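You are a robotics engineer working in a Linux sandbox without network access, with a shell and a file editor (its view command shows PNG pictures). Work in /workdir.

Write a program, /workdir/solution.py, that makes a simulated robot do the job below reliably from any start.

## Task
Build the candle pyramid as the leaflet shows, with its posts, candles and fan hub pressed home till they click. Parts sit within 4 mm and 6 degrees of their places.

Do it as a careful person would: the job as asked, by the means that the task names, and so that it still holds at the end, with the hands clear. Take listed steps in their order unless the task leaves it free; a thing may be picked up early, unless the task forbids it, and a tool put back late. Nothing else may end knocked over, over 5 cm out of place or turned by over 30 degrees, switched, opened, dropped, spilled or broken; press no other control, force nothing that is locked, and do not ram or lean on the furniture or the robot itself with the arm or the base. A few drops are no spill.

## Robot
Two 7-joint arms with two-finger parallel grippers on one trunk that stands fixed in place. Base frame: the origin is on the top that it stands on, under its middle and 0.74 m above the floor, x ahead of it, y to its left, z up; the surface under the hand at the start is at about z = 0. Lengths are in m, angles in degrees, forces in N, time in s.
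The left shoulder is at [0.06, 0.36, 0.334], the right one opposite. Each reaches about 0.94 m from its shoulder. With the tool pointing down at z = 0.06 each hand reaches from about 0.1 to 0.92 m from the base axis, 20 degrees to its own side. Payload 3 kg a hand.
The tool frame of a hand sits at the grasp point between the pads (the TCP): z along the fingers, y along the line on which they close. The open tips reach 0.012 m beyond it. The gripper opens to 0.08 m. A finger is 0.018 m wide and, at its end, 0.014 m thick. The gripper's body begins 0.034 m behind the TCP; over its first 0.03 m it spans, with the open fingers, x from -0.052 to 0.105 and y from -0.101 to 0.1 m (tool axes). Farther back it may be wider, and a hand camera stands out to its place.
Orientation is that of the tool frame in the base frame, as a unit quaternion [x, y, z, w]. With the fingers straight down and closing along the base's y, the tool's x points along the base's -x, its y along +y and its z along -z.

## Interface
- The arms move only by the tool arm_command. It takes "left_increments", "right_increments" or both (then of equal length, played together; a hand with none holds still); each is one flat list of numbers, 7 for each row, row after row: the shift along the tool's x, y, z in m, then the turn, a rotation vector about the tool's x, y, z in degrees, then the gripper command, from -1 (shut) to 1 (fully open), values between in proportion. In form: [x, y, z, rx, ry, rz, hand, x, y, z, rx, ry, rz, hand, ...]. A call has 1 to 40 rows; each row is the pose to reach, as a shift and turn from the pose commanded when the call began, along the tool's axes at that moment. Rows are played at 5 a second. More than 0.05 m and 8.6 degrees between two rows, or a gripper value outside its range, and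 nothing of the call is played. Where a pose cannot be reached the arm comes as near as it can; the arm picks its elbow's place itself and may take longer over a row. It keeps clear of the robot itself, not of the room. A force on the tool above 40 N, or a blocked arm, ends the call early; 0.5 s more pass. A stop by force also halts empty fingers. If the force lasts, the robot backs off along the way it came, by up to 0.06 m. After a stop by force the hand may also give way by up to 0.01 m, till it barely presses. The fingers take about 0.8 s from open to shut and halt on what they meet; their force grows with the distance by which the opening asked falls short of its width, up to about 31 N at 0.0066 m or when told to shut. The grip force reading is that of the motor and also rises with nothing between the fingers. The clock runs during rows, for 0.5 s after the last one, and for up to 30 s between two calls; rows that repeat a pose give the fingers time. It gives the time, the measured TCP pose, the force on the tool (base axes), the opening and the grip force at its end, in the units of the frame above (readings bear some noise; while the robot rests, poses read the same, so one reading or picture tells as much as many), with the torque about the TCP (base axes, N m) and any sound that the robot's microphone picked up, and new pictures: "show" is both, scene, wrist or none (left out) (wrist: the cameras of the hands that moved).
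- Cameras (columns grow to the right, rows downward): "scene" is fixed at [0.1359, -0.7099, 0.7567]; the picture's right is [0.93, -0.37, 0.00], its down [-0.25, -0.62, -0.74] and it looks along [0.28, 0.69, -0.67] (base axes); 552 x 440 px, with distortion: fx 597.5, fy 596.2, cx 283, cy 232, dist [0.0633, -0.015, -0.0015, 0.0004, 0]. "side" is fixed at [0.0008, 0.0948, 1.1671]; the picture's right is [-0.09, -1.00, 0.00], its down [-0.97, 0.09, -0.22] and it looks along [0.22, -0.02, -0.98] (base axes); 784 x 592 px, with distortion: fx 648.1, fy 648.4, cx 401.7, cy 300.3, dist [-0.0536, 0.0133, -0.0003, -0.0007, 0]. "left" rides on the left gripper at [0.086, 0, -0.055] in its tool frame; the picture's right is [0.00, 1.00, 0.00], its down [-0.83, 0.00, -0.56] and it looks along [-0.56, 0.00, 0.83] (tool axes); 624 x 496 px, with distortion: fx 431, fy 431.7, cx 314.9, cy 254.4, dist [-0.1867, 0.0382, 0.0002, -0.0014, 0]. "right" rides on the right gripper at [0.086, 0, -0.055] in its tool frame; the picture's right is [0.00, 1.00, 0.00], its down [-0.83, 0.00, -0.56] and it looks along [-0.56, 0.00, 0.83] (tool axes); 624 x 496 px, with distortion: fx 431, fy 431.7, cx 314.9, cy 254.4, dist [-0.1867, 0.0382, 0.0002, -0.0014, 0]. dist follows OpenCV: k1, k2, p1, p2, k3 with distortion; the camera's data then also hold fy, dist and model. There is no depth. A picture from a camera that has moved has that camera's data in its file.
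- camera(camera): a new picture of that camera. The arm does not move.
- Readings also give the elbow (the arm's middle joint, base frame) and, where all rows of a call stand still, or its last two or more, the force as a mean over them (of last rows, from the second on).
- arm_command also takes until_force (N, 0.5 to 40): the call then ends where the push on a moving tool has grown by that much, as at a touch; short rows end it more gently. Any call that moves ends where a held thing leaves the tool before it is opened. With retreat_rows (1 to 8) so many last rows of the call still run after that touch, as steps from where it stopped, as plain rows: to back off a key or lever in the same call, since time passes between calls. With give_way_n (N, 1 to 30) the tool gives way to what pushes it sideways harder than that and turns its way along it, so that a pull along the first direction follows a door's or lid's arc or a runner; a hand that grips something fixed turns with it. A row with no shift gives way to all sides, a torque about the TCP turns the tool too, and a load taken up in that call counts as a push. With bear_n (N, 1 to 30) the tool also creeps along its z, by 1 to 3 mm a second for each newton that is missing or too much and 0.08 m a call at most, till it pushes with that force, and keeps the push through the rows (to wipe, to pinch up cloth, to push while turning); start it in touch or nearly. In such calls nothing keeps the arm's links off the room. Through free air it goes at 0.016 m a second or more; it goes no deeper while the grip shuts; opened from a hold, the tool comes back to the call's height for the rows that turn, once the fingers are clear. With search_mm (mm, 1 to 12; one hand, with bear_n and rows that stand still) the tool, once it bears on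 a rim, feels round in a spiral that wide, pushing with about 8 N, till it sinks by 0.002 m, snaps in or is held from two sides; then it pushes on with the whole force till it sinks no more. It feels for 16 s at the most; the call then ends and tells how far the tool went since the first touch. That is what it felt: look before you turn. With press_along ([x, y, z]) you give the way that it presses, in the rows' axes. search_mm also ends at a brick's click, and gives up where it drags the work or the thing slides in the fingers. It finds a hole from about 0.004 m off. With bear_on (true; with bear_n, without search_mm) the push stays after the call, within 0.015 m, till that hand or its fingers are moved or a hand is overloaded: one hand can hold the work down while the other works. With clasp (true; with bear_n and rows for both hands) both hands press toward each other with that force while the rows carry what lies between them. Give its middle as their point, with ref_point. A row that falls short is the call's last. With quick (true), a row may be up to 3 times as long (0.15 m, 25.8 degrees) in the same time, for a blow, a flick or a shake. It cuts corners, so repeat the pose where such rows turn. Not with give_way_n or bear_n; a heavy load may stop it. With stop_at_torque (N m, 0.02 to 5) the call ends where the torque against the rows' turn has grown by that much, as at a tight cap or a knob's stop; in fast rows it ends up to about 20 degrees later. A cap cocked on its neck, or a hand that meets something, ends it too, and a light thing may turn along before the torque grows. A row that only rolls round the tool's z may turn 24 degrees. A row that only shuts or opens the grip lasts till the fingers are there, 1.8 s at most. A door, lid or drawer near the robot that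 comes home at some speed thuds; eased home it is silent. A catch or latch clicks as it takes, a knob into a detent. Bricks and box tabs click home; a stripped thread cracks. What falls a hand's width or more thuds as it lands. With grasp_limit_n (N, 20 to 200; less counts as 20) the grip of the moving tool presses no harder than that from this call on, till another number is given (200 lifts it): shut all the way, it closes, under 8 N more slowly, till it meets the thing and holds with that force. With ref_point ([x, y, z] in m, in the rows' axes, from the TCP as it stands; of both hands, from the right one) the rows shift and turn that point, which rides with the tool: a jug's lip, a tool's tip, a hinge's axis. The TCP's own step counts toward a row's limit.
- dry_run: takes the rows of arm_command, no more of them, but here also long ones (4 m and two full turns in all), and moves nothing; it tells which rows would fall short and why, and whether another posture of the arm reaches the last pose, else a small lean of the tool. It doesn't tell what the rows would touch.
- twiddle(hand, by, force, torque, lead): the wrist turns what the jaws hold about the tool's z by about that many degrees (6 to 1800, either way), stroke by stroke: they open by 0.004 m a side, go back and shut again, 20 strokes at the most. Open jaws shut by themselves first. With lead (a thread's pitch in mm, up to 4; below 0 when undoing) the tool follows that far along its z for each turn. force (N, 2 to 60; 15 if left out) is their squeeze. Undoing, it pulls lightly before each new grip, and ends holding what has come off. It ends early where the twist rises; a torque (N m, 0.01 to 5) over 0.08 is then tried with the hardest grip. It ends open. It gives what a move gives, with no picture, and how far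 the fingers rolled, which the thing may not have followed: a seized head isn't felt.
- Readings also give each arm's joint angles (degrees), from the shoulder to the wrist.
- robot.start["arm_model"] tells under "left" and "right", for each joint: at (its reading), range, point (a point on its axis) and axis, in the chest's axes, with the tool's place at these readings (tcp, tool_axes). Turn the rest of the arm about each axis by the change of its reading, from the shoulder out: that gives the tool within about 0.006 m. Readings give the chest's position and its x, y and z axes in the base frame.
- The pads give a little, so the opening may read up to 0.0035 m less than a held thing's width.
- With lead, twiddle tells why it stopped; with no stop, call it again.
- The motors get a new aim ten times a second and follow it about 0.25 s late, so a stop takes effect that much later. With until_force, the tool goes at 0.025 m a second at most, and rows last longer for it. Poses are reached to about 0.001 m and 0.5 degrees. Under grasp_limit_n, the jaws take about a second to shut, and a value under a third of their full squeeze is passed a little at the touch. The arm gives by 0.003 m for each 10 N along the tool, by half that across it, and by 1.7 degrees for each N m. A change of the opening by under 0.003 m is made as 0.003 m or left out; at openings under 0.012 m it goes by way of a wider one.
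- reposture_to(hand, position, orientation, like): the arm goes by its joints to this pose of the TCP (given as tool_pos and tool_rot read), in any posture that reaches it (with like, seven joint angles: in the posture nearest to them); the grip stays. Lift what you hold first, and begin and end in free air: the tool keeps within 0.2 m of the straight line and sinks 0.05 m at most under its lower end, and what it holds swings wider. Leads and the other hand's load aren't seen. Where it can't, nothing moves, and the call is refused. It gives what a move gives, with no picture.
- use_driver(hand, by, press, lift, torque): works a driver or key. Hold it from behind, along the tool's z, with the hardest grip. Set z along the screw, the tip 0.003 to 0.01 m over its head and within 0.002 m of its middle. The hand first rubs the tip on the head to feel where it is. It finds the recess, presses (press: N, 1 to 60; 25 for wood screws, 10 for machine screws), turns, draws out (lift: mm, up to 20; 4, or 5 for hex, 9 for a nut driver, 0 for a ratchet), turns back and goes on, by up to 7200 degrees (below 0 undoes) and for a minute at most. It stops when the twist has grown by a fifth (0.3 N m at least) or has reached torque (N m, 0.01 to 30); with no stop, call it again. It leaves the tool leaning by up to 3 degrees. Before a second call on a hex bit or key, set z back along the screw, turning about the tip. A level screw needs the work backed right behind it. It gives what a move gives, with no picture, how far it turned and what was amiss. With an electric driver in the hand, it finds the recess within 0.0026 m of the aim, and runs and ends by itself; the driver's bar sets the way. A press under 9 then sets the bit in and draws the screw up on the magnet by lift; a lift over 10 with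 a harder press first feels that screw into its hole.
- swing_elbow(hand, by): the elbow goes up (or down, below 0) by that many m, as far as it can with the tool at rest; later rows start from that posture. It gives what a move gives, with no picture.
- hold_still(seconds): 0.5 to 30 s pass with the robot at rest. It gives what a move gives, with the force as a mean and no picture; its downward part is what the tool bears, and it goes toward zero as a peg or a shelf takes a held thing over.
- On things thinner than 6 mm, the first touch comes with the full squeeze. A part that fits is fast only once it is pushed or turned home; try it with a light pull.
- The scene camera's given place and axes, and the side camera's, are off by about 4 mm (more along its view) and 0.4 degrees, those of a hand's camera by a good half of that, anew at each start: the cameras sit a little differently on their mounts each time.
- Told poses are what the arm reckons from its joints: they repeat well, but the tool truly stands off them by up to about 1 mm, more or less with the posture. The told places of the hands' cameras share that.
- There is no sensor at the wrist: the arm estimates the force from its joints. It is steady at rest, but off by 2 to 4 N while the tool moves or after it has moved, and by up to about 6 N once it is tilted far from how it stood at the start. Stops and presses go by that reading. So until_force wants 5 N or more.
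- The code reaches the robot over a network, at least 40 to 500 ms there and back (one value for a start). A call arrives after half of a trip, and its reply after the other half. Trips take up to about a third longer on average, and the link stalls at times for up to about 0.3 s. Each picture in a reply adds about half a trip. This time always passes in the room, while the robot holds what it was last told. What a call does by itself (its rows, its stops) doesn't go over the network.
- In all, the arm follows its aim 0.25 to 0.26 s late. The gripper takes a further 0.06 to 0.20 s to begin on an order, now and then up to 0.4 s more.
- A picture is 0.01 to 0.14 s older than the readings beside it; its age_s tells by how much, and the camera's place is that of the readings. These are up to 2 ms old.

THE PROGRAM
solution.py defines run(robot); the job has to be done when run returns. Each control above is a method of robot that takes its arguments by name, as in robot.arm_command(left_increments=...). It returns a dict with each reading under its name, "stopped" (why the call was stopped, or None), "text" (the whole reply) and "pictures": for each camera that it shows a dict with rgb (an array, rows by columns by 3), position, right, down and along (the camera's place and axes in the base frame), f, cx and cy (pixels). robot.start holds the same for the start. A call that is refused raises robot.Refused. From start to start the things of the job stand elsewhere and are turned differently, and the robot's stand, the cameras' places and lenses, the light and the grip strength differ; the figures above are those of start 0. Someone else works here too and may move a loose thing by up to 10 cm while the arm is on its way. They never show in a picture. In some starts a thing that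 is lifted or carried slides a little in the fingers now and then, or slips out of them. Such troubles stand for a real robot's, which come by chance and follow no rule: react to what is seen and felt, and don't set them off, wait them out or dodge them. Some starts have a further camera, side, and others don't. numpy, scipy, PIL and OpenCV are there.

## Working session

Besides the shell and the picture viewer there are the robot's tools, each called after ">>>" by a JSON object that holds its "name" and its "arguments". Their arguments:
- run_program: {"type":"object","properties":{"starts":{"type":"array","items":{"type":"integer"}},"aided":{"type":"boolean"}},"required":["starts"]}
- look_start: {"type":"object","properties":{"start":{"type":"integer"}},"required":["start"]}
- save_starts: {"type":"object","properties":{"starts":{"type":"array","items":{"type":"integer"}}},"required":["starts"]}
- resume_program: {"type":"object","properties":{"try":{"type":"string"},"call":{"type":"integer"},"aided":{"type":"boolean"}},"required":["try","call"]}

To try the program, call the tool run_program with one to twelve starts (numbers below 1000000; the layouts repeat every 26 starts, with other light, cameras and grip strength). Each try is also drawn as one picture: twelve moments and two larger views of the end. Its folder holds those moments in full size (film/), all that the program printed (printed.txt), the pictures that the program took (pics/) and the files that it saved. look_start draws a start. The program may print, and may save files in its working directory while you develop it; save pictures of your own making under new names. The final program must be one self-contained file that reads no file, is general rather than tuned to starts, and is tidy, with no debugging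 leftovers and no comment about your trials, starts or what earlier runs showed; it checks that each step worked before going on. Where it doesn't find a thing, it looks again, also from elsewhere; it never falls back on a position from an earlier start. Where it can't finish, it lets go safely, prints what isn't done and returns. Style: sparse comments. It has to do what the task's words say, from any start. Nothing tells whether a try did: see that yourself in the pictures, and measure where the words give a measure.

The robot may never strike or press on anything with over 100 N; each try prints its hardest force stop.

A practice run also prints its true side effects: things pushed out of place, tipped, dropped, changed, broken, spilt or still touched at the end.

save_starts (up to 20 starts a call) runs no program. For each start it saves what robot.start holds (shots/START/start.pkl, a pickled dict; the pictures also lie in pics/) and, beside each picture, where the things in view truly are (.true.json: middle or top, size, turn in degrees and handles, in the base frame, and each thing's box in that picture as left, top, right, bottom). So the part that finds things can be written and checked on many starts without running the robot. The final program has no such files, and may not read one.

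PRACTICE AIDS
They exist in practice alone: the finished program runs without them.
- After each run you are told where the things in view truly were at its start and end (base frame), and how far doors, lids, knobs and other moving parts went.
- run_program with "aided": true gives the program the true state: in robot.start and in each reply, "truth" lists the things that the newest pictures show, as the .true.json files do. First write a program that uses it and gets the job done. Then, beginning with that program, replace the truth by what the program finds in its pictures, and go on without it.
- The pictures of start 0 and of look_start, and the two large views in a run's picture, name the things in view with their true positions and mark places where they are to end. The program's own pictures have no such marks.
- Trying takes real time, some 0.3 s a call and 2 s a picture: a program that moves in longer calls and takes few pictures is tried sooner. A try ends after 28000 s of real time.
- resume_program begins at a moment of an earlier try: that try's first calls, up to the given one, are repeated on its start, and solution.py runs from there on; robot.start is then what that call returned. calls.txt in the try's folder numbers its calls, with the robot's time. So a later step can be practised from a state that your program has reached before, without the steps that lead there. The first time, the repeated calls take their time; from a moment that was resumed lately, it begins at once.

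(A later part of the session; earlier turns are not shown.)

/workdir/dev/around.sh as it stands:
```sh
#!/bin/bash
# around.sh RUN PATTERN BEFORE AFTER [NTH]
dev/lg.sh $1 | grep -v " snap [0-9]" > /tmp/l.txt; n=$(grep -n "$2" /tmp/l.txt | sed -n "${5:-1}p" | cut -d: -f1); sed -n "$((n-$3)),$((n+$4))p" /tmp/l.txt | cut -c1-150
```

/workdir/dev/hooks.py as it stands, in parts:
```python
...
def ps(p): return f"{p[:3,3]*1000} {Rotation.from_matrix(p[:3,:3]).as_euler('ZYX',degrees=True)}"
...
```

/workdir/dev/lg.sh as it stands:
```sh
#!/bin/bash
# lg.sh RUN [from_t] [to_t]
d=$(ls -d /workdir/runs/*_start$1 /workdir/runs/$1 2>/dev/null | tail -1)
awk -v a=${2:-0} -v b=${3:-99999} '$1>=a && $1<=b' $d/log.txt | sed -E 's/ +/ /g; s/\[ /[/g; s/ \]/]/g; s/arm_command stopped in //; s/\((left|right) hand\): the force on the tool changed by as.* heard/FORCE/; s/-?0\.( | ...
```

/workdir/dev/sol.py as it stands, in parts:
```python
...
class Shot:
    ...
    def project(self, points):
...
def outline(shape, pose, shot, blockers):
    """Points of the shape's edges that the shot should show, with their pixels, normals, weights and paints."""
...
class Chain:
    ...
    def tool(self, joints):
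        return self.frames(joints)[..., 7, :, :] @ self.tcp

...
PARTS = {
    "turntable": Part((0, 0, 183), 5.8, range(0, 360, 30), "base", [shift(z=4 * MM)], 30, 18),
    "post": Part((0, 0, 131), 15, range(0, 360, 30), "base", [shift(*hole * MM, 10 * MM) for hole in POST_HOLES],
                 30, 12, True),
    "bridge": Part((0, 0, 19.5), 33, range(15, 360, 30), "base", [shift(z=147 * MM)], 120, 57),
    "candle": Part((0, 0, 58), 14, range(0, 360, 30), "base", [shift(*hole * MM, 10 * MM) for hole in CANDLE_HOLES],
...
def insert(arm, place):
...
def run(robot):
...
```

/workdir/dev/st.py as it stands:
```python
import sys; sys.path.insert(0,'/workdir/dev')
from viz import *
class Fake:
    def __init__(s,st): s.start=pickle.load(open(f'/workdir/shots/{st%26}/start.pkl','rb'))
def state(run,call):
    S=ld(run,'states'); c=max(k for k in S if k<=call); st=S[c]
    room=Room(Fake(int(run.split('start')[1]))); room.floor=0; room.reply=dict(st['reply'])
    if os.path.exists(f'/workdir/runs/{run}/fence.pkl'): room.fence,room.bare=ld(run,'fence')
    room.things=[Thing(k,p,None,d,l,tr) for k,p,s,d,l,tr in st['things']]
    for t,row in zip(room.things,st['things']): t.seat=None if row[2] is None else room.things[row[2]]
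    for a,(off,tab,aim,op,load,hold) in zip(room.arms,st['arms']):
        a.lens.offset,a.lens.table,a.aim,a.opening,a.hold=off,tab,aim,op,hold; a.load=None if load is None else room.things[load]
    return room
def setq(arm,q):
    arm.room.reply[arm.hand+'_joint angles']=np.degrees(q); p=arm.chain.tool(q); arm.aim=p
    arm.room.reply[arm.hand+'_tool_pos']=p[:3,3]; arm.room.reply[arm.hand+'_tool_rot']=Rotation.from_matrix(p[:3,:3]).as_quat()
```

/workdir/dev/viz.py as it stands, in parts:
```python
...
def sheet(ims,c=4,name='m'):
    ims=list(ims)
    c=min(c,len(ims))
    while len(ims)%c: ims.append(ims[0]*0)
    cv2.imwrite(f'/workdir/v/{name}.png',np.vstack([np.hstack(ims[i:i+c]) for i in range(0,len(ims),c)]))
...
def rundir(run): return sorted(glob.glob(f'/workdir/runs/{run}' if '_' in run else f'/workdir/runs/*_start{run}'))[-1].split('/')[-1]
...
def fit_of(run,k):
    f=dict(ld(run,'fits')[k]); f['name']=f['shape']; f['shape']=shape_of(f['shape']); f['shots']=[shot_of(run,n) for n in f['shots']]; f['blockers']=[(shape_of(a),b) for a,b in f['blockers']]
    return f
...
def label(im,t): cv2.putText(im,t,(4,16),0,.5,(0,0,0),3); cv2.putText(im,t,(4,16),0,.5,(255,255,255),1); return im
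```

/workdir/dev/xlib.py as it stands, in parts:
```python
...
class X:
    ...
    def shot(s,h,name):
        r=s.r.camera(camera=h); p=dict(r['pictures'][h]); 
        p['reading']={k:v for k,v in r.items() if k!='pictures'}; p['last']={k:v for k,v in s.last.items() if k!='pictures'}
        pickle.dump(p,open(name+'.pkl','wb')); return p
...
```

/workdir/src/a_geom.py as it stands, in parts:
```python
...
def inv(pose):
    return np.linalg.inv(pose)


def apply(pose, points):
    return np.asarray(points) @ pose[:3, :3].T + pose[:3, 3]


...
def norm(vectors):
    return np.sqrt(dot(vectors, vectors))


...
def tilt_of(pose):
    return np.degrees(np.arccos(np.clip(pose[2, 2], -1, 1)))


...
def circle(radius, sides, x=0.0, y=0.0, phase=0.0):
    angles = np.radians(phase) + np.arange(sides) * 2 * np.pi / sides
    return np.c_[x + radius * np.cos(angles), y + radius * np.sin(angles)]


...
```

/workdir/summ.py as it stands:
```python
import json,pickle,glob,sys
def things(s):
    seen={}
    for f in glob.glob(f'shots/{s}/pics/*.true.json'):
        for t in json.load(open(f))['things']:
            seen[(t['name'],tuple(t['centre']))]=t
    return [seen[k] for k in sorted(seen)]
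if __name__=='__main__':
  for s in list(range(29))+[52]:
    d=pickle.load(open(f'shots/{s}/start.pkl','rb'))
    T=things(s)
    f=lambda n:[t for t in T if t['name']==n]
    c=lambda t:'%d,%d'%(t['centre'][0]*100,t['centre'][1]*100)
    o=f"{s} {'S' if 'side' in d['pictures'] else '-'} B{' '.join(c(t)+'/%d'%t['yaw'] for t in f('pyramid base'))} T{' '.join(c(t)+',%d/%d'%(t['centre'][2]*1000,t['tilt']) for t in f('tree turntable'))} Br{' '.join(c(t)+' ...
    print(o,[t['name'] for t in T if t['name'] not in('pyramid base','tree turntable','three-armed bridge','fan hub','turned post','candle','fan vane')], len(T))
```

```bash
cd /workdir && dev/around.sh 82 "candle did not" 34 3
```

```text
 459.4 c200 ! row 10 FORCE snap F [1.2, -1.9, 2.1] z 0.0725
 465.9 c203 f63 check_seat base [59] q0.67 d [-0.1 0.1 0.1 -0.1 0 -0.1] -> [449.3 77.5 0.2] [90.1 0.1 0]
 465.9 c203 f64 check_fitted candle [59] q0.75 d [0 0 0.6 0 0.1 -0.3] -> [531.3 77.7 10.9] [-120.2 0.1 0.1]
 465.9 c203 take TAKE candle right cost 2.6 grasp [-0.7 -0.4 60.9] [-150 15. 180] open 26 to base
 475.1 c206 f65 still_there rack [60] q0.71 d [-0.6 -1.6 -0.1 -0.1 -0.2 0] -> [485.9 -201.5 0.9] [101.2 0.2 -0.4]
 475.1 c206 f66 still_there candle [60] q0.72 d [0 0.2 0 0 0.3 -0.3] -> [534.7 -191.8 11.2] [100.9 0.4 -0.4]
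 486.6 c211 f67 hold candle [61] q0.82 d [0.6 1.4 -0.3 0.5 0.3 -0.1] -> pad [-1.1 0.3 3.6] pitch 15.0 roll 0.6 w 13.3
 486.6 c211 put PUT candle cost 1.0 [408.4 6.5 10.3] [30.1 0 -0.1]
 490.9 c213 f68 hold candle [62] q0.79 d [0 -0.1 0 -0.4 0.5 -0.1] -> pad [-1.6 0.3 3.7] pitch 15.6 roll 0.5 w 13.3
 490.9 c213 f69 check_seat base [62] q0.59 d [0 0.3 0.2 0 -0.1 0.2] -> [449. 77.5 0.5] [90.3 0 0]
 502.8 c217 f70 hold candle [63] q0.73 d [0 -0.2 0 -0.3 0.2 -0.1] -> pad [-1.8 0.3 3.7] pitch 15.9 roll 0.4 w 13.3
 502.8 c217 f71 check_seat base [63] q0.55 d [0.4 0.4 -0.6 0 0.1 0] -> [448.6 77.9 -0.1] [90.3 0.1 -0.1]
 502.8 c218 ! row 7 FORCE None F [-1.2, 0.2, 1.7] z 0.0837
 506.2 c218 off [0 -0.5 12.7 -0.1 0.1 -0.2] F [-1.2 0.2 1.7] w 13.3
 507.2 c220 f72 hold candle [64] q0.71 d [0 -0.1 0 -0.1 0.1 0] -> pad [-1.9 0.3 3.7] pitch 16.0 roll 0.4 w 13.3
 507.2 c220 f73 check_seat base [64] q0.54 d [-0.1 -0.1 0.1 0 0 0] -> [448.7 77.8 0] [90.3 0.1 -0.1]
 507.2 c221 ! row 6 FORCE None F [-1.0, -0.8, 5.2] z 0.083
 510.4 c221 off [-0.2 -0.4 11.9 -0.1 0 0.4] F [-1. -0.8 5.2] w 13.3
 511.5 c223 f74 hold candle [65] q0.73 d [-0.1 -0.1 -0.1 -0.1 0.2 -0.1] -> pad [-1.9 0.3 3.8] pitch 16.2 roll 0.4 w 13.3
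 511.5 c223 f75 check_seat base [65] q0.55 d [-0.3 0.1 -0.2 0 0 0] -> [448.6 77.6 -0.2] [90.3 0.1 -0.1]
 511.5 c224 ! row 7 FORCE None F [0.3, 0.7, 1.5] z 0.083
 514.7 c224 off [-0.2 0.1 12. 0.1 0 -0.2] F [0.3 0.7 1.5] w 13.3
 515.7 c226 f76 hold candle [66] q0.73 d [-0.1 -0.1 0 0 0 0] -> pad [-1.9 0.3 3.7] pitch 16.3 roll 0.4 w 13.3
 515.7 c226 f77 check_seat base [66] q0.55 d [0 -0.1 0.1 0 0 0] -> [448.7 77.6 -0.1] [90.3 0.1 -0.1]
 515.7 c227 ! row 7 FORCE None F [0.3, -0.3, 1.6] z 0.084
 519.1 c227 off [1. 1.2 13. 0 0 -0.2] F [0.3 -0.3 1.6] w 13.3
 520.2 c229 f78 hold candle [67] q0.74 d [0 -0.1 -0.1 -0.1 0 0] -> pad [-1.9 0.3 3.8] pitch 16.3 roll 0.3 w 13.3
 520.2 c229 f79 check_seat base [67] q0.55 d [0.2 -0.3 0 0 0 0] -> [449. 77.8 -0.1] [90.3 0.1 -0.1]
 520.2 c230 ! row 7 FORCE None F [-0.6, -0.5, 1.3] z 0.0831
 523.2 c230 off [-1.2 0.7 12. 0 0 0.3] F [-0.6 -0.5 1.3] w 13.3
 524.3 c232 f80 hold candle [68] q0.70 d [-0.1 -0.1 0 -0.1 0.1 0] -> pad [-2. 0.3 3.8] pitch 16.5 roll 0.3 w 13.3
 524.3 c232 f81 check_seat base [68] q0.54 d [-0.1 0.1 0.1 0 0 0] -> [448.9 77.7 0.1] [90.3 0.1 0]
 524.3 c233 ! row 7 FORCE None F [-0.3, 0.2, 2.2] z 0.084
 527.7 c233 off [0.9 -0.8 12.8 0 0.1 -0.1] F [-0.3 0.2 2.2] w 13.3
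 527.7 c233 SETBACK the candle did not go in
 532.0 c234 put PUT candle cost 0.8 [408.2 6.5 10.1] [45.3 0 -0.1]
 533.4 c236 f82 hold candle [69] q0.81 d [0 -0.1 0 -0.2 0.1 -0.1] -> pad [-2.2 0.3 3.9] pitch 16.7 roll 0.2 w 13.3
 533.4 c236 f83 check_seat base [69] q0.58 d [-0.4 -0.2 0.3 0 -0.1 0] -> [449.1 77.3 0.4] [90.3 0 0]
```

```bash
cd /workdir && cat > dev/vi.py <<'EOF'
# vi.py (rRUN holdfit)... : zoom on the foot of the held thing with the seat (next fit) overlaid
import sys; sys.path.insert(0,'/workdir/dev')
from viz import *
def zoom(shot,c,r,items,size=400):
    s=size/2/r; M=np.array([[-s,0,size/2+s*c[0]],[0,-s,size/2+s*c[1]]])
    im=cv2.warpAffine(np.ascontiguousarray(shot.rgb[:,:,::-1]),M,(size,size),flags=cv2.INTER_CUBIC)
    for k,(sh,po,bl) in enumerate(items):
        for u,v in outline(sh,po,shot,bl)[1]@M[:,:2].T+M[:,2]: cv2.circle(im,(int(u*16),int(v*16)),14,[(255,255,0),(0,255,0),(255,0,255)][k%3],-1,cv2.LINE_AA,4)
    return im
if __name__=='__main__':
  ims=[]; R=55
  for a in sys.argv[1:]:
    if a[0]=='r': run=rundir(a[1:]); continue
    if a[0]=='z': R=int(a[1:]); continue
    f,g=fit_of(run,int(a)),fit_of(run,int(a)+1); s=f['shots'][0]
    ims.append(label(zoom(s,s.project(f['out'][:3,3]),R,[(x['shape'],x['out'],x['blockers']) for x in (f,g)]),f'{run[-8:]} f{a}'))
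  sheet(ims,3)
EOF
python dev/vi.py r82 70 r78 71 82 z200 r82 70 r78 71 82; dev/lg.sh 82 600 700| grep -v " snap [0-9]" | grep -B14 -A3 "FORCE snap" | head -24 | cut -c1-150
```

```text
 618.8 c282 f110 hold candle [83] q0.82 d [0 -0.1 0 -0.2 0.1 0.1] -> pad [-2. 0.3 3.7] pitch 17.8 roll 0.3 w 13.3
 618.8 c282 f111 check_seat base [83] q0.58 d [-0.3 -0.1 0.2 0 0 0] -> [449. 77.4 0.3] [90.3 0.1 0]
 630.8 c286 f112 hold candle [84] q0.70 d [0.2 0 -0.2 0 -0.2 0] -> pad [-2. 0.3 3.9] pitch 17.7 roll 0.2 w 13.3
 630.8 c286 f113 check_seat base [84] q0.55 d [0.2 0.3 -0.3 0 0.1 -0.1] -> [448.7 77.5 0] [90.2 0.1 -0.1]
 630.8 c287 ! row 7 FORCE None F [-0.4, 0.2, 3.2] z 0.0838
 634.1 c287 off [1.1 0 12.5 0.1 -0.4 -0.1] F [-0.4 0.2 3.2] w 13.3
 635.2 c289 f114 hold candle [85] q0.74 d [-0.2 -0.1 0.2 -0.1 0.2 0] -> pad [-2. 0.3 3.8] pitch 17.9 roll 0.2 w 13.3
 635.2 c289 f115 check_seat base [85] q0.55 d [0.2 0 0.1 0 0 0] -> [448.7 77.8 0] [90.2 0.1 -0.1]
 635.2 c290 ! row 8 FORCE None F [0.6, 0.4, 1.7] z 0.0812
 638.5 c290 off [-1.6 -0.5 10 0 0.5 0] F [0.6 0.4 1.7] w 13.3
 639.5 c292 f116 hold candle [86] q0.72 d [-0.3 -0.3 0 -0.3 0.3 0] -> pad [-1.9 0.3 3.8] pitch 18.3 roll 0.1 w 13.3
 639.5 c292 f117 check_seat base [86] q0.55 d [-0.1 -0.1 0 0 0 0] -> [448.8 77.7 0] [90.2 0.1 -0.1]
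 639.5 c293 ! row 12 FORCE None F [0.1, -0.6, 3.8] z 0.0735
 644.2 c293 off [-0.5 -0.6 2.4 -0.2 -0.2 0] F [0.1 -0.6 3.8] w 13.3
 644.2 c294 ! row 6 FORCE snap F [3.0, -0.6, 3.3] z 0.0722
 649.9 c297 f118 check_seat base [87] q0.62 d [-0.3 -0.3 0 -0.1 0 0.1] -> [449.1 77.4 0] [90.2 0.2 -0.1]
 649.9 c297 f119 check_fitted candle [87] q0.69 d [0 0.1 0.4 0 0.2 0.1] -> [408.4 6.3 10.6] [15.3 0.1 -0.2]
 663.8 c304 f120 inspect hub [88, 89] q0.80 d [-1.2 -0.2 -0.7 -0.2 0 0.2] -> [717.8 54.2 -0.4] [42.1 0 -0.2]
 663.8 c304 take TAKE hub left cost 0.6 grasp [0 0 31.5] [120 0 180] open 26 to turntable
 669.2 c307 f121 still_there hub [90] q0.74 d [0.3 0.3 -0.2 -0.1 0 0] -> [717.8 54.6 -0.6] [42.1 0 -0.3]
 675.6 c311 f122 hold hub [91] q0.65 d [0.1 0.2 -0.2 0.1 -0.2 0] -> pad [0.1 0.1 3.2] pitch -0.0 roll 0.2 w 13.3
 675.6 c311 put PUT hub cost 0.1 [448.7 78. 189.] [0.2 -0.1 -0.2]
 679.6 c313 f123 hold hub [92] q0.65 d [0 0 0 -0.1 0 0] -> pad [0.2 0.1 3.1] pitch -0.1 roll 0.2 w 13.3
 679.6 c313 f124 check_seat base [92] q0.56 d [-1.8 0.8 0.8 0.2 -0.1 -0.1] -> [448.4 75.5 0.8] [90.2 0.1 0.1]
```

View /workdir/v/m.png

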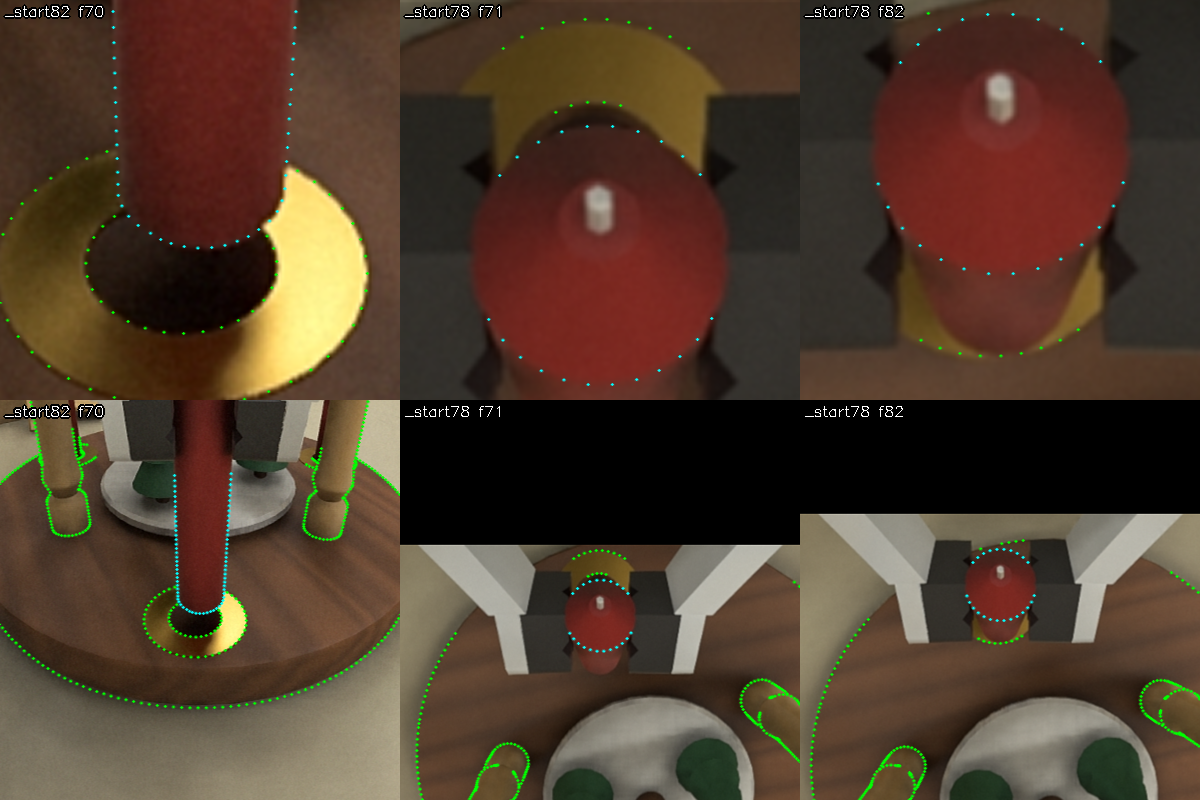

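```bash
cd /workdir && dev/lg.sh 82 490 530 | grep " snap [0-9]"; cat > dev/t2.py <<'EOF'
from st import *
run=rundir('82')
for k in (68,70,72,74,112,114,116):
    f,g=fit_of(run,k),fit_of(run,k+1); s=f['shots'][0]
    slot=min((g['out']@x for x in PARTS['candle'].slots),key=lambda p:norm((p-f['out'])[:2,3]))
    d=(f['out']-slot)[:3,3]*1000; print(k,d,'tool y',d@s.tool[:3,1], 'tilt',tilt_of(f['out']), 'hold',ps(inv(s.tool)@f['out']), 'eye in tool',apply(inv(s.tool),s.eye)*1000)
    print(s.project(np.array([f['out'][:3,3],apply(slot,(0,0,.0124)),apply(slot,(0,0,.019))])).ravel())
EOF
cd dev && python t2.py
```

```text
 490.9 c213 snap 62 r res [-0.4 -0.7 -0.1 0 0 -0.2] q [22 -12 24 141 14 36 -25]
 502.8 c217 snap 63 r res [-0.9 -0.5 0.6 0.3 0.2 0] q [30 18 14 146 -7 2 -11]
 507.2 c220 snap 64 r res [-0.9 -0.6 1.1 0 0 -0.4] q [29 18 15 146 -7 1 -12]
 511.5 c223 snap 65 r res [-1.3 -0.2 0.4 0.2 0.1 0.1] q [29 18 14 146 -7 1 -11]
 515.7 c226 snap 66 r res [-0.5 -0.2 0.3 0 0 0.2] q [28 18 15 146 -7 1 -12]
 520.2 c229 snap 67 r res [-0.6 -0.9 0.6 -0.1 -0.1 -0.3] q [28 18 16 146 -7 1 -12]
 524.3 c232 snap 68 r res [-1.2 -1. 0.3 0.1 0 0.2] q [28 18 15 146 -7 1 -12]
68 [  0.85   0.07 224.82] tool y -3.4540196159531553 tilt 0.6835204694146388 hold [13.98  0.84 59.56] ypr [-148.77  -13.67  172.44] eye in tool [ 83.17   1.34 -52.32]
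[312.8  234.21 319.05   3.89 319.01   6.97]
70 [ 1.58 -0.26 19.21] tool y -1.7659195551917304 tilt 0.6179017734789441 hold [14.09  0.72 59.5 ] ypr [-148.65  -13.89  172.16] eye in tool [ 83.17   1.34 -52.32]
[312.39 234.01 317.63 216.99 317.44 232.36]
72 [ 1.18  0.65 18.16] tool y -0.9118843027846382 tilt 0.2687003362720173 hold [14.12  0.69 59.45] ypr [-148.62  -13.95  172.07] eye in tool [ 83.17   1.34 -52.32]
[312.29 234.   314.94 217.89 314.72 233.57]
74 [ 0.97  1.13 19.05] tool y -0.4826501221226981 tilt 0.42133651440634734 hold [14.29  0.68 59.46] ypr [-148.54  -14.14  171.93] eye in tool [ 83.17   1.34 -52.32]
[312.27 233.51 313.56 214.63 313.3  230.16]
112 [ 1.62  0.01 18.88] tool y -1.331052580838442 tilt 0.44925977610801576 hold [15.68  0.49 59.19] ypr [-148.33  -15.29  170.95] eye in tool [ 83.17   1.34 -52.32]
[311.63 230.06 315.76 211.86 315.61 227.95]
114 [-0.28 -0.17 18.73] tool y 0.05097550144078463 tilt 0.5163201385266586 hold [15.87  0.5  58.97] ypr [-148.32  -15.48  170.87] eye in tool [ 83.17   1.34 -52.32]
[311.65 229.9  311.66 215.33 311.55 231.3 ]
116 [ 1.29  0.16 18.64] tool y -0.9869560872680645 tilt 0.5937453153777552 hold [16.26  0.36 58.82] ypr [-148.29  -15.74  170.55] eye in tool [ 83.17   1.34 -52.32]
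[311.17 229.03 314.21 211.61 314.01 227.79]
```

```bash
cd /workdir && dev/around.sh 80 "vane did not" 32 0; dev/lg.sh 80 | grep -A300 "vane did not" | grep -E " off |PUT|SETBACK" | cut -c1-90 | head -48
```

```text
 759.1 c314 f111 check_fitted vane [89] q0.59 d [0 -0.3 0.4 0.7 1.6 0.2] -> [365. -13.4 207.1] [-149. 2.6 1.2]
 765.5 c318 f112 inspect vane [90, 91] q0.66 d [0 0.1 -0.2 0.1 -0.3 0.4] -> [459.2 -382.3 10.9] [80 -6.6 -28.]
 765.5 c318 take TAKE vane right cost 1.7 grasp [5.8 -1.9 15.7] [0 0 -161.8] open 28 to hub
 771.0 c321 f113 still_there vane [92] q0.71 d [-0.2 0.1 -0.5 -0.1 -0.1 0] -> [459.3 -382.5 10.4] [80.1 -6.7 -28.1]
 778.5 c325 f114 hold vane [93] q0.64 d [0.7 0.2 0.9 -0.7 -0.5 -0.1] -> pad [0.6 -0.3 2.1] pitch 0.5 roll 0.7 w 11.2
 778.5 c325 put PUT vane cost 1.8 [405. -13.2 207.5] [-29.2 -1. 0.6]
 785.6 c327 f115 hold vane [94] q0.56 d [1.3 0.1 0.7 0.2 -0.1 0] -> pad [1.8 -0.3 1.4] pitch 0.6 roll 0.5 w 11.2
 785.6 c327 f116 <genexpr> hub [94] q0.54 d [1.5 1.2 1.2 0.2 0.3 1.9] -> [384.1 -0.4 190.3] [92.6 0.3 -0.9]
 791.1 c330 f117 hold vane [95] q0.62 d [-0.1 -0.1 0.2 -0.3 0.1 0.1] -> pad [1.8 -0.3 1.3] pitch 0.4 roll 0.8 w 11.2
 791.1 c330 f118 <genexpr> hub [95] q0.40 d [-1.3 -0.7 -1.4 -0.5 0.1 -1.4] -> [384.9 -1.6 188.9] [91.2 0.3 -1.4]
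 791.1 c331 ! row 6 FORCE None F [-0.7, -0.8, 3.2] z 0.2369
 794.4 c331 off [0.8 0.7 15.1 -0.1 -0.2 0] F [-0.7 -0.8 3.2] w 11.2
 795.4 c333 f119 hold vane [96] q0.66 d [-0.1 -0.1 0 -0.4 0.1 0.1] -> pad [1.7 -0.4 1.3] pitch 0.3 roll 1.3 w 11.2
 795.4 c333 f120 <genexpr> hub [96] q0.42 d [-0.2 -0.3 0.1 -0.2 0.1 -0.6] -> [385.2 -1.8 189.] [90.6 0.4 -1.6]
 795.4 c334 ! row 5 FORCE None F [-0.7, -0.9, 2.7] z 0.2372
 798.9 c334 off [0.1 0.2 15.2 0.1 0.2 0.1] F [-0.7 -0.9 2.7] w 11.2
 799.9 c336 f121 hold vane [97] q0.66 d [0 0 -0.1 -0.2 0 0] -> pad [1.7 -0.4 1.4] pitch 0.3 roll 1.5 w 11.2
 799.9 c336 f122 <genexpr> hub [97] q0.43 d [-0.2 0 0 -0.1 0.1 -1.2] -> [385.1 -2. 189.] [89.4 0.4 -1.7]
 799.9 c337 ! row 12 FORCE None F [-1.3, -0.5, 1.1] z 0.225
 804.8 c337 off [1.2 -0.6 2.8 0.2 -0.1 0] F [-1.3 -0.5 1.1] w 11.2
 806.4 c339 f123 hold vane [98] q0.64 d [0 0 0.1 -0.3 0.2 0.1] -> pad [1.7 -0.5 1.3] pitch 0.2 roll 1.8 w 11.2
 806.4 c339 f124 <genexpr> hub [98] q0.41 d [0 -0.2 -0.2 0.1 -0.2 -1.2] -> [385.3 -2. 188.8] [88.2 0.2 -1.6]
 806.4 c340 ! row 6 FORCE None F [-0.4, -0.9, 2.5] z 0.2374
 809.7 c340 off [-1.1 1.3 15.6 -0.3 0 -0.2] F [-0.4 -0.9 2.5] w 11.2
 810.7 c342 f125 hold vane [99] q0.63 d [0 0 0 -0.3 0.1 0] -> pad [1.7 -0.5 1.3] pitch 0.1 roll 2.1 w 11.2
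 810.7 c342 f126 <genexpr> hub [99] q0.40 d [-0.2 0 0.1 -0.1 0.1 -1.6] -> [385.3 -2.3 188.9] [86.6 0.2 -1.8]
 810.7 c343 ! row 6 FORCE None F [-1.0, 0.0, 1.8] z 0.2377
 814.5 c343 off [1.1 -1.4 15.7 0.2 0 0] F [-1. 0 1.8] w 11.2
 815.5 c345 f127 hold vane [100] q0.65 d [0 0 0 -0.2 0.1 0] -> pad [1.7 -0.5 1.3] pitch 0.0 roll 2.2 w 11.2
 815.5 c345 f128 <genexpr> hub [100] q0.40 d [0.5 0 0.1 -0.1 0 -0.5] -> [385.4 -1.8 189.] [86.2 0.2 -1.8]
 815.5 c346 ! row 6 FORCE None F [-1.4, -0.4, 0.5] z 0.2371
 819.2 c346 off [0.8 0.8 15.1 0 0.1 0.1] F [-1.4 -0.4 0.5] w 11.2
 819.2 c346 SETBACK the vane did not go in
 819.2 c346 SETBACK the vane did not go in
 821.2 c347 put PUT vane cost 2.4 [403.9 -14.5 207.6] [-33.8 -1.7 0.8]
 831.3 c353 off [0.4 1.1 15.9 0.2 0.1 0.1] F [-1.1 -0.1 3.6] w 11.2
 836.1 c356 off [0.5 0.1 15.8 -0.4 0 -0.3] F [-1.1 -0.6 2.7] w 11.2
 840.8 c359 off [1.8 -0.1 15.2 0.2 0.1 0.1] F [-0.1 -0.1 2.2] w 11.2
 845.2 c362 off [-0.9 0.6 15.9 -0.3 -0.3 0.1] F [0 -0.8 2.3] w 11.2
 849.6 c365 off [0.3 -0.9 16. 0.1 -0.1 0] F [-0.1 -0.9 2.4] w 11.2
 854.1 c368 off [0.7 0.9 16. 0 -0.1 -0.1] F [-1.6 -1.7 2.] w 11.2
 854.1 c368 SETBACK the vane did not go in
 856.0 c369 put PUT vane cost 2.4 [405.9 7.3 207.3] [23.9 -1.4 -0.9]
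 868.3 c375 off [0.5 0.3 11.3 0.1 -0.2 0.1] F [-0.6 -2. 1.7] w 11.2
 874.0 c378 off [0.4 -0.6 1.5 0.1 0.1 -0.4] F [-0.3 -0.3 7.1] w 11.2
 904.4 c393 put PUT vane cost 1.4 [402.5 -15. 207.6] [-35.2 -0.9 1.2]
 924.4 c405 off [0.7 1.5 17. -0.1 -0.2 0.1] F [-1. -1.9 3.1] w 11.4
 928.5 c408 off [0.1 0.6 17. 0.2 0.2 -0.1] F [-0.8 -1.7 2.7] w 11.4
 932.9 c411 off [1.3 -0.7 16.5 -0.1 0 0.1] F [-0.2 -1.5 1.2] w 11.4
 937.3 c414 off [-0.4 1.3 17.7 0.1 0.2 0] F [0 -1.5 1.5] w 11.4
 941.6 c417 off [0.9 -1.7 17.2 -0.3 0.1 -0.1] F [0 0.1 2.2] w 11.4
 946.9 c420 off [0 2. 1.1 0.3 0 0.2] F [-0.8 -0.2 7.1] w 11.4
 988.6 c443 put PUT vane cost 1.1 [387.6 21.4 206.8] [83.8 -0.3 -0.9]
1005.3 c451 off [0 -0.5 18.3 -0.1 0.2 0] F [1.3 0.4 1.5] w 11.2
1009.5 c454 off [-0.5 -1.3 18.5 0.1 0 -0.1] F [0.5 1.6 0.7] w 11.2
1013.8 c457 off [2.3 -0.5 17.8 -0.1 -0.4 0.2] F [-0.3 0.9 1.3] w 11.2
1018.2 c460 off [-0.8 -0.3 18.1 -0.4 0.2 -0.1] F [0.2 -0.9 1.6] w 11.2
1022.5 c463 off [0 -2.1 16.4 0.1 0.5 0] F [0.2 -0.8 2.1] w 11.2
1027.6 c466 off [-0.1 1.3 14.9 0.5 -0.6 0] F [-0.5 1. 1.2] w 11.2
1027.6 c466 SETBACK the vane did not go in
1029.4 c467 put PUT vane cost 3.8 [388.9 20.2 209.2] [83.9 -0.7 -1.7]
1040.6 c473 off [0.1 -0.5 16.4 -0.1 0.1 0.1] F [-0.4 0.8 2.2] w 11.2
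1045.5 c476 off [0.1 -0.9 14.6 -0.1 -0.1 0] F [0.4 0.5 -0.8] w 11.2
1050.7 c479 off [1.5 -0.4 10 0.2 0 0.2] F [-0.5 1.6 2.3] w 11.2
1055.3 c482 off [-0.9 -0.5 14.5 -0.1 0.1 -0.1] F [0.8 0.7 1.4] w 11.2
1060.2 c485 off [-0.4 -2.2 14.4 0 0 0.2] F [0.9 0.6 3.] w 11.2
1064.9 c488 off [0.2 1.4 14.3 0.2 0 -0.5] F [0.6 -0.2 0.7] w 11.2
1064.9 c488 SETBACK the vane did not go in
1066.7 c489 put PUT vane cost 4.0 [388.3 19.3 210.1] [83.8 -0.8 -2.2]
1078.8 c495 off [-0.4 -1.2 15. -0.1 0 -0.3] F [-0.3 2. 1.] w 11.2
1083.5 c498 off [1. -0.2 14.7 0.3 0.1 0.1] F [0.2 2.1 2.2] w 11.2
1089.0 c501 off [0.9 -0.7 9.3 -0.2 -0.2 0.1] F [0.1 -0.1 -0.1] w 11.2
1094.4 c504 off [-1.3 -1. 14.3 -0.3 0.2 0.2] F [0.1 0.8 3.1] w 11.2
1100.4 c507 off [0.4 -1. 5.1 0 0.3 0] F [0.8 -0.4 0.6] w 11.2
1105.7 c510 off [-0.2 0.5 13.9 0.2 -0.4 0.1] F [0.7 3. 1.5] w 11.2
1105.7 c510 SETBACK the vane did not go in
1107.5 c511 put PUT vane cost 4.2 [387.3 20.2 210.3] [84. -1.1 -2.5]
1119.0 c517 off [0 -0.8 14.4 0.1 0 -0.3] F [-0.6 0.9 2.1] w 11.2
1124.1 c520 off [-0.1 -0.9 13.9 0 0.2 0.2] F [-0.5 1. 0.5] w 11.2
1130.0 c523 off [2. -0.8 9.5 0 0.1 0.2] F [1.2 1.4 1.6] w 11.2
1135.3 c526 off [-1.9 0 14.3 0 -0.3 0.2] F [1.2 0.4 1.7] w 11.2
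```

```bash
cd /workdir && dev/around.sh 101 "not in its place" 34 3;  dev/around.sh 82 "vane did not" 30 12 | grep -E " off |PUT|SETBACK|TAKE|limit"; grep -h -B3 "passed its limit" runs/020_start{82,101}/log.txt | grep -v TEXT | cut -c1-150
```

```text
 613.0 c282 f87 <genexpr> hub [76] q0.80 d [-0.3 -0.1 0.3 0 0 0] -> [382. -3. 189.] [-31.7 0 -0.2]
 616.8 c283 off [0 -0.3 0.5 0 0.1 0.2] F [0.7 -0.3 2.4] w 11.7
 620.1 c286 f88 <genexpr> hub [77] q0.70 d [-0.9 0.1 0 -0.1 -0.1 -0.2] -> [381.3 -2.5 189.] [-31.8 -0.1 -0.3]
 620.1 c286 f89 check_fitted vane [77] q0.62 d [0.4 0.1 -0.5 1.2 3.2 0.1] -> [361.4 9.8 206.5] [148.3 3.3 1.6]
 627.6 c290 f90 inspect vane [78, 79] q0.65 d [0.3 0 -0.5 -2.8 1.2 0.7] -> [439.5 -459.2 11.1] [72.2 11. -30.2]
 627.6 c290 take TAKE vane right cost 2.1 grasp [5.8 -2. 15.7] [180 0 160.3] open 28 to hub
 633.5 c294 f91 still_there vane [80] q0.61 d [0.8 0.4 -1. 0.4 -0.4 -0.4] -> [439.9 -458.7 10] [72.1 10.5 -29.9]
 639.7 c298 f92 hold vane [81] q0.61 d [0.9 0.2 -3. 0.7 -2.4 -0.2] -> pad [-0.3 0 5.8] pitch -2.4 roll 0.7 w 11.7
 639.7 c298 put PUT vane cost 0.7 [361. -13.2 207.1] [-151.8 -0.2 0.3]
 645.7 c300 f93 hold vane [82] q0.60 d [0 0.1 -0.1 0.4 -0.5 -0.1] -> pad [-0.2 0 5.8] pitch -2.9 roll 1.1 w 11.7
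 645.7 c300 f94 <genexpr> hub [82] q0.70 d [-0.1 0.2 0.7 0.3 -0.2 0.5] -> [381.3 -2.3 189.7] [-31.4 -0.3 -0.1]
 650.4 c303 f95 hold vane [83] q0.61 d [-0.7 0 0.5 0.1 4.1 -0.2] -> pad [-0.4 -0.1 5.7] pitch 1.2 roll 1.3 w 11.7
 650.4 c303 f96 <genexpr> hub [83] q0.63 d [0.2 -0.5 -0.9 0 0 -0.4] -> [381.2 -2.9 188.8] [-31.7 -0.3 0]
 654.1 c304 off [-0.7 0.2 1.4 -0.1 0.2 -0.2] F [1. -1.2 4.4] w 11.7
 658.0 c307 f97 <genexpr> hub [84] q0.62 d [-0.3 -0.5 0.3 0.1 0 -2.2] -> [380.8 -3.1 189.] [-34. -0.4 0.1]
 658.0 c307 f98 check_fitted vane [84] q0.63 d [0.5 0.1 -0.2 0.6 3.1 0.1] -> [359.6 -13.5 206.7] [-153.8 3.4 0.9]
 668.1 c312 f99 inspect vane [85, 86] q0.66 d [0.2 1.4 -1.7 -1.2 -0.4 -0.2] -> [331.6 -151.2 10.1] [-19.8 10.4 -29.3]
 668.1 c312 take TAKE vane right cost 7.8 grasp [8. -5.7 15.7] [171.8 -39.4 146.] open 41 to hub
 674.4 c315 f100 still_there vane [87] q0.72 d [-0.3 0 -0.4 -0.2 -0.2 0] -> [331.2 -151.2 9.9] [-19.7 10.3 -29.5]
 677.8 c317 ! row 1 (right hand): the force on the tool passed its limit heard None F [0.2, -1.0, 0.4] z 0.0268
 677.8 c317 TEXT , [0.0, 0.0, 1.0]] stops so far: 1, the hardest at 40 N stopped in row 1 (right hand): the force on the tool passed its limit at 40 N
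 678.8 c318 TEXT , [0.0, 0.0, 1.0]] stops so far: 1, the hardest at 40 N
 680.4 c319 f101 hold vane [88] q0.59 d [9.8 0.2 -6.1 0.5 -27. -0.9] -> pad [-5.3 0 8.1] pitch -57.0 roll 0.3 w 11.7
 680.4 c319 put PUT vane cost 0.4 [401.3 7. 207.1] [26. -0.3 -0.2]
 687.2 c322 f102 hold vane [89] q0.56 d [0.1 0.1 -0.8 0.1 -0.8 -0.3] -> pad [-5.9 0.1 8.6] pitch -57.8 roll 0.4 w 11.7
 687.2 c322 f103 <genexpr> hub [89] q0.67 d [0.3 0.1 0.2 0.1 -0.1 0] -> [381. -3.2 189.2] [-34. -0.5 0.2]
 691.8 c325 f104 hold vane [90] q0.62 d [0.7 0.1 -0.2 0.1 -0.6 -0.1] -> pad [-6.3 0.2 8.2] pitch -58.4 roll 0.4 w 11.4
 691.8 c325 f105 <genexpr> hub [90] q0.66 d [-0.1 0.4 0.2 0 0 0] -> [381.2 -2.8 189.5] [-34. -0.4 0.2]
 691.8 c326 ! row 11 FORCE None F [-2.0, -0.1, 2.5] z 0.2322
 691.8 c326 TEXT , [0.0, 0.0, 1.0]] stops so far: 1, the hardest at 40 N stopped in row 11 (right hand): the force on the tool changed by as much as w
 695.5 c326 off [1. -0.5 1.9 -0.2 0 0.2] F [-2. -0.1 2.5] w 11.4
 695.5 c327 ! arm_command None heard thud F [-1.8, 0.6, 0.9] z 0.2322
 698.9 c329 f106 <genexpr> hub [91] q0.58 d [-0.5 -0.6 -0.1 0.1 -0.2 0.1] -> [380.5 -2.9 189.4] [-33.9 -0.6 0.3]
 698.9 c329 f107 check_fitted vane [91] q0.03 REJECTED d [0.1 0.1 -0.1 0 0.1 0.8] -> [401. 7.4 207.5] [26.9 -0.5 -0.4]
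 698.9 c329 SETBACK the vane is not in its place
 698.9 c329 find_again FIND vane [400.9 7.2 207.6] [26.1 -0.6 -0.4]
 709.0 c335 f108 inspect vane [92, 93] q0.05 REJECTED d [3.6 6.4 -0.4 -5.2 -2.4 1.3] -> [401.3 14.6 207.2] [27.5 -2.9 -5.6]
 866.6 c418 SETBACK the vane is nowhere to be seen
 874.1 c421 put PUT vane cost 1.1 [458.5 96.2 207.7] [59.9 -0.6 -1.5]
 891.4 c429 off [0.5 -0.7 12.1 0 0.2 0] F [-0.2 -0.8 2.] w 11.5
 895.8 c432 off [-0.1 -0.7 12.2 -0.4 -0.4 0] F [-0.3 -2. 1.3] w 11.5
 900.1 c435 off [0.8 0.1 11.4 0.6 0.1 -0.1] F [-0.3 -1.1 3.2] w 11.5
 904.5 c438 off [-0.6 -0.5 12.7 -0.2 0.2 -0.1] F [0.7 -1.3 3.4] w 11.5
 908.9 c441 off [0.2 -1.2 12.3 -0.1 0 0.4] F [0.4 -1.5 2.8] w 11.2
 913.4 c444 off [0.2 1.5 12.1 0 0.1 -0.3] F [0.3 -1.1 1.8] w 11.2
 913.4 c444 SETBACK the vane did not go in
 915.0 c445 put PUT vane cost 2.0 [458.2 94.7 207.7] [59.5 -0.6 -0.8]
 924.1 c451 off [-0.3 -1.3 12.4 0.1 0 0.2] F [0.4 -0.9 2.8] w 11.2
 928.6 c454 off [0.2 -0.3 12.4 0 0 -0.1] F [0.5 -0.5 2.1] w 11.2
 857.6 c412 take TAKE vane left cost 3.6 grasp [ 5.8 -3.  15.2] [   0.     0.  -149.8] open 30 to hub
 867.5 c417 snap 125 l res [ 0.  -0.8  0.5  0.1 -0.1 -0.2] q [ -18    2   14  166 -120   -4   98]
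 867.5 c417   f166 still_there vane [125] q0.67  d [-0.3  0.7  0.   0.2 -0.  -0.3] -> [334.8 286.9  10.6] [162.1  10.6 -30.1]
 871.2 c419    ! arm_command stopped in row 1 (left hand): the force on the tool passed its limit a heard None F [2.2, 1.9, 7.3] z 0.0273
--
 947.3 c465 take TAKE vane left cost 7.9 grasp [ 3.7 -2.5 14.5] [ -25.8  -38.2 -142. ] open 24 to None
 961.4 c470 snap 141 l res [-1.2  0.7  0.4 -0.2  0.  -0. ] q [ -22    5   35  162 -152   22  -16]
 961.4 c470   f193 still_there vane [141] q0.72  d [-0.2  0.2 -0.8 -0.3  0.2  0.1] -> [407.7 264.   10.6] [  0.2  10.7 -29.2]
 965.3 c472    ! arm_command stopped in row 1 (left hand): the force on the tool passed its limit a heard None F [-2.5, -3.3, 11.2] z 0.0267
--
 668.1 c312 take TAKE vane right cost 7.8 grasp [ 8.  -5.7 15.7] [171.8 -39.4 146. ] open 41 to hub
 674.4 c315 snap 87 r res [-0.6  0.2  0.4 -0.  -0.2 -0.1] q [  5  15  13 147  42  49  31]
 674.4 c315   f100 still_there vane [87] q0.72  d [-0.3 -0.  -0.4 -0.2 -0.2  0. ] -> [ 331.2 -151.2    9.9] [-19.7  10.3 -29.5]
 677.8 c317    ! arm_command stopped in row 1 (right hand): the force on the tool passed its limit  heard None F [0.2, -1.0, 0.4] z 0.0268
```

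```bash
cd /workdir && dev/lg.sh 80 985 1010 | grep -E " f[0-9]+ " | cut -c1-150; python - <<'EOF'
import sys; sys.path.insert(0,'/workdir/dev')
from vi import *
ims=[]
for r,k in (('80',117),('80',173),('82',169)):
    run=rundir(r); F=ld(run,'fits'); k+=F[k]['who']!='hold'
    f,g=fit_of(run,k),fit_of(run,k+1); s=f['shots'][0]
    ims.append(label(zoom(s,s.project(f['out'][:3,3]),170,[(x['shape'],x['out'],x['blockers']) for x in (f,g)],560),f'{r} f{k}'))
sheet(ims,3)
EOF
```

```text
 988.6 c443 f172 hold vane [127] q0.63 d [0.6 -0.1 3.5 -0.9 1.1 0.2] -> pad [0.8 -0.2 -0.4] pitch -1.1 roll 0.9 w 11.2
 997.0 c447 f173 hold vane [128] q0.61 d [1.4 0 0.7 -0.5 0 0] -> pad [2.3 -0.3 -1.1] pitch -1.1 roll 1.3 w 11.2
 997.0 c447 f174 <genexpr> hub [128] q0.42 d [-1.8 -0.4 -0.5 0.3 -0.5 -0.2] -> [385.5 -3.2 188.3] [83.6 -0.9 -0.6]
1002.3 c450 f175 hold vane [129] q0.66 d [0 -0.1 0.3 -0.7 0.4 0.1] -> pad [2.3 -0.4 -1.4] pitch -1.5 roll 2.1 w 11.2
1002.3 c450 f176 <genexpr> hub [129] q0.37 d [0.2 -1.1 0.2 0.1 -0.2 0.4] -> [386.6 -3.1 188.5] [84. -1.1 -0.5]
1006.3 c453 f177 hold vane [130] q0.65 d [0 -0.1 0.1 -0.4 0.1 0.1] -> pad [2.4 -0.4 -1.4] pitch -1.6 roll 2.4 w 11.2
1006.3 c453 f178 <genexpr> hub [130] q0.45 d [-0.9 0.1 0 -0.9 0.6 -0.4] -> [386.4 -4. 188.5] [83.6 -0.5 -1.5]
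```

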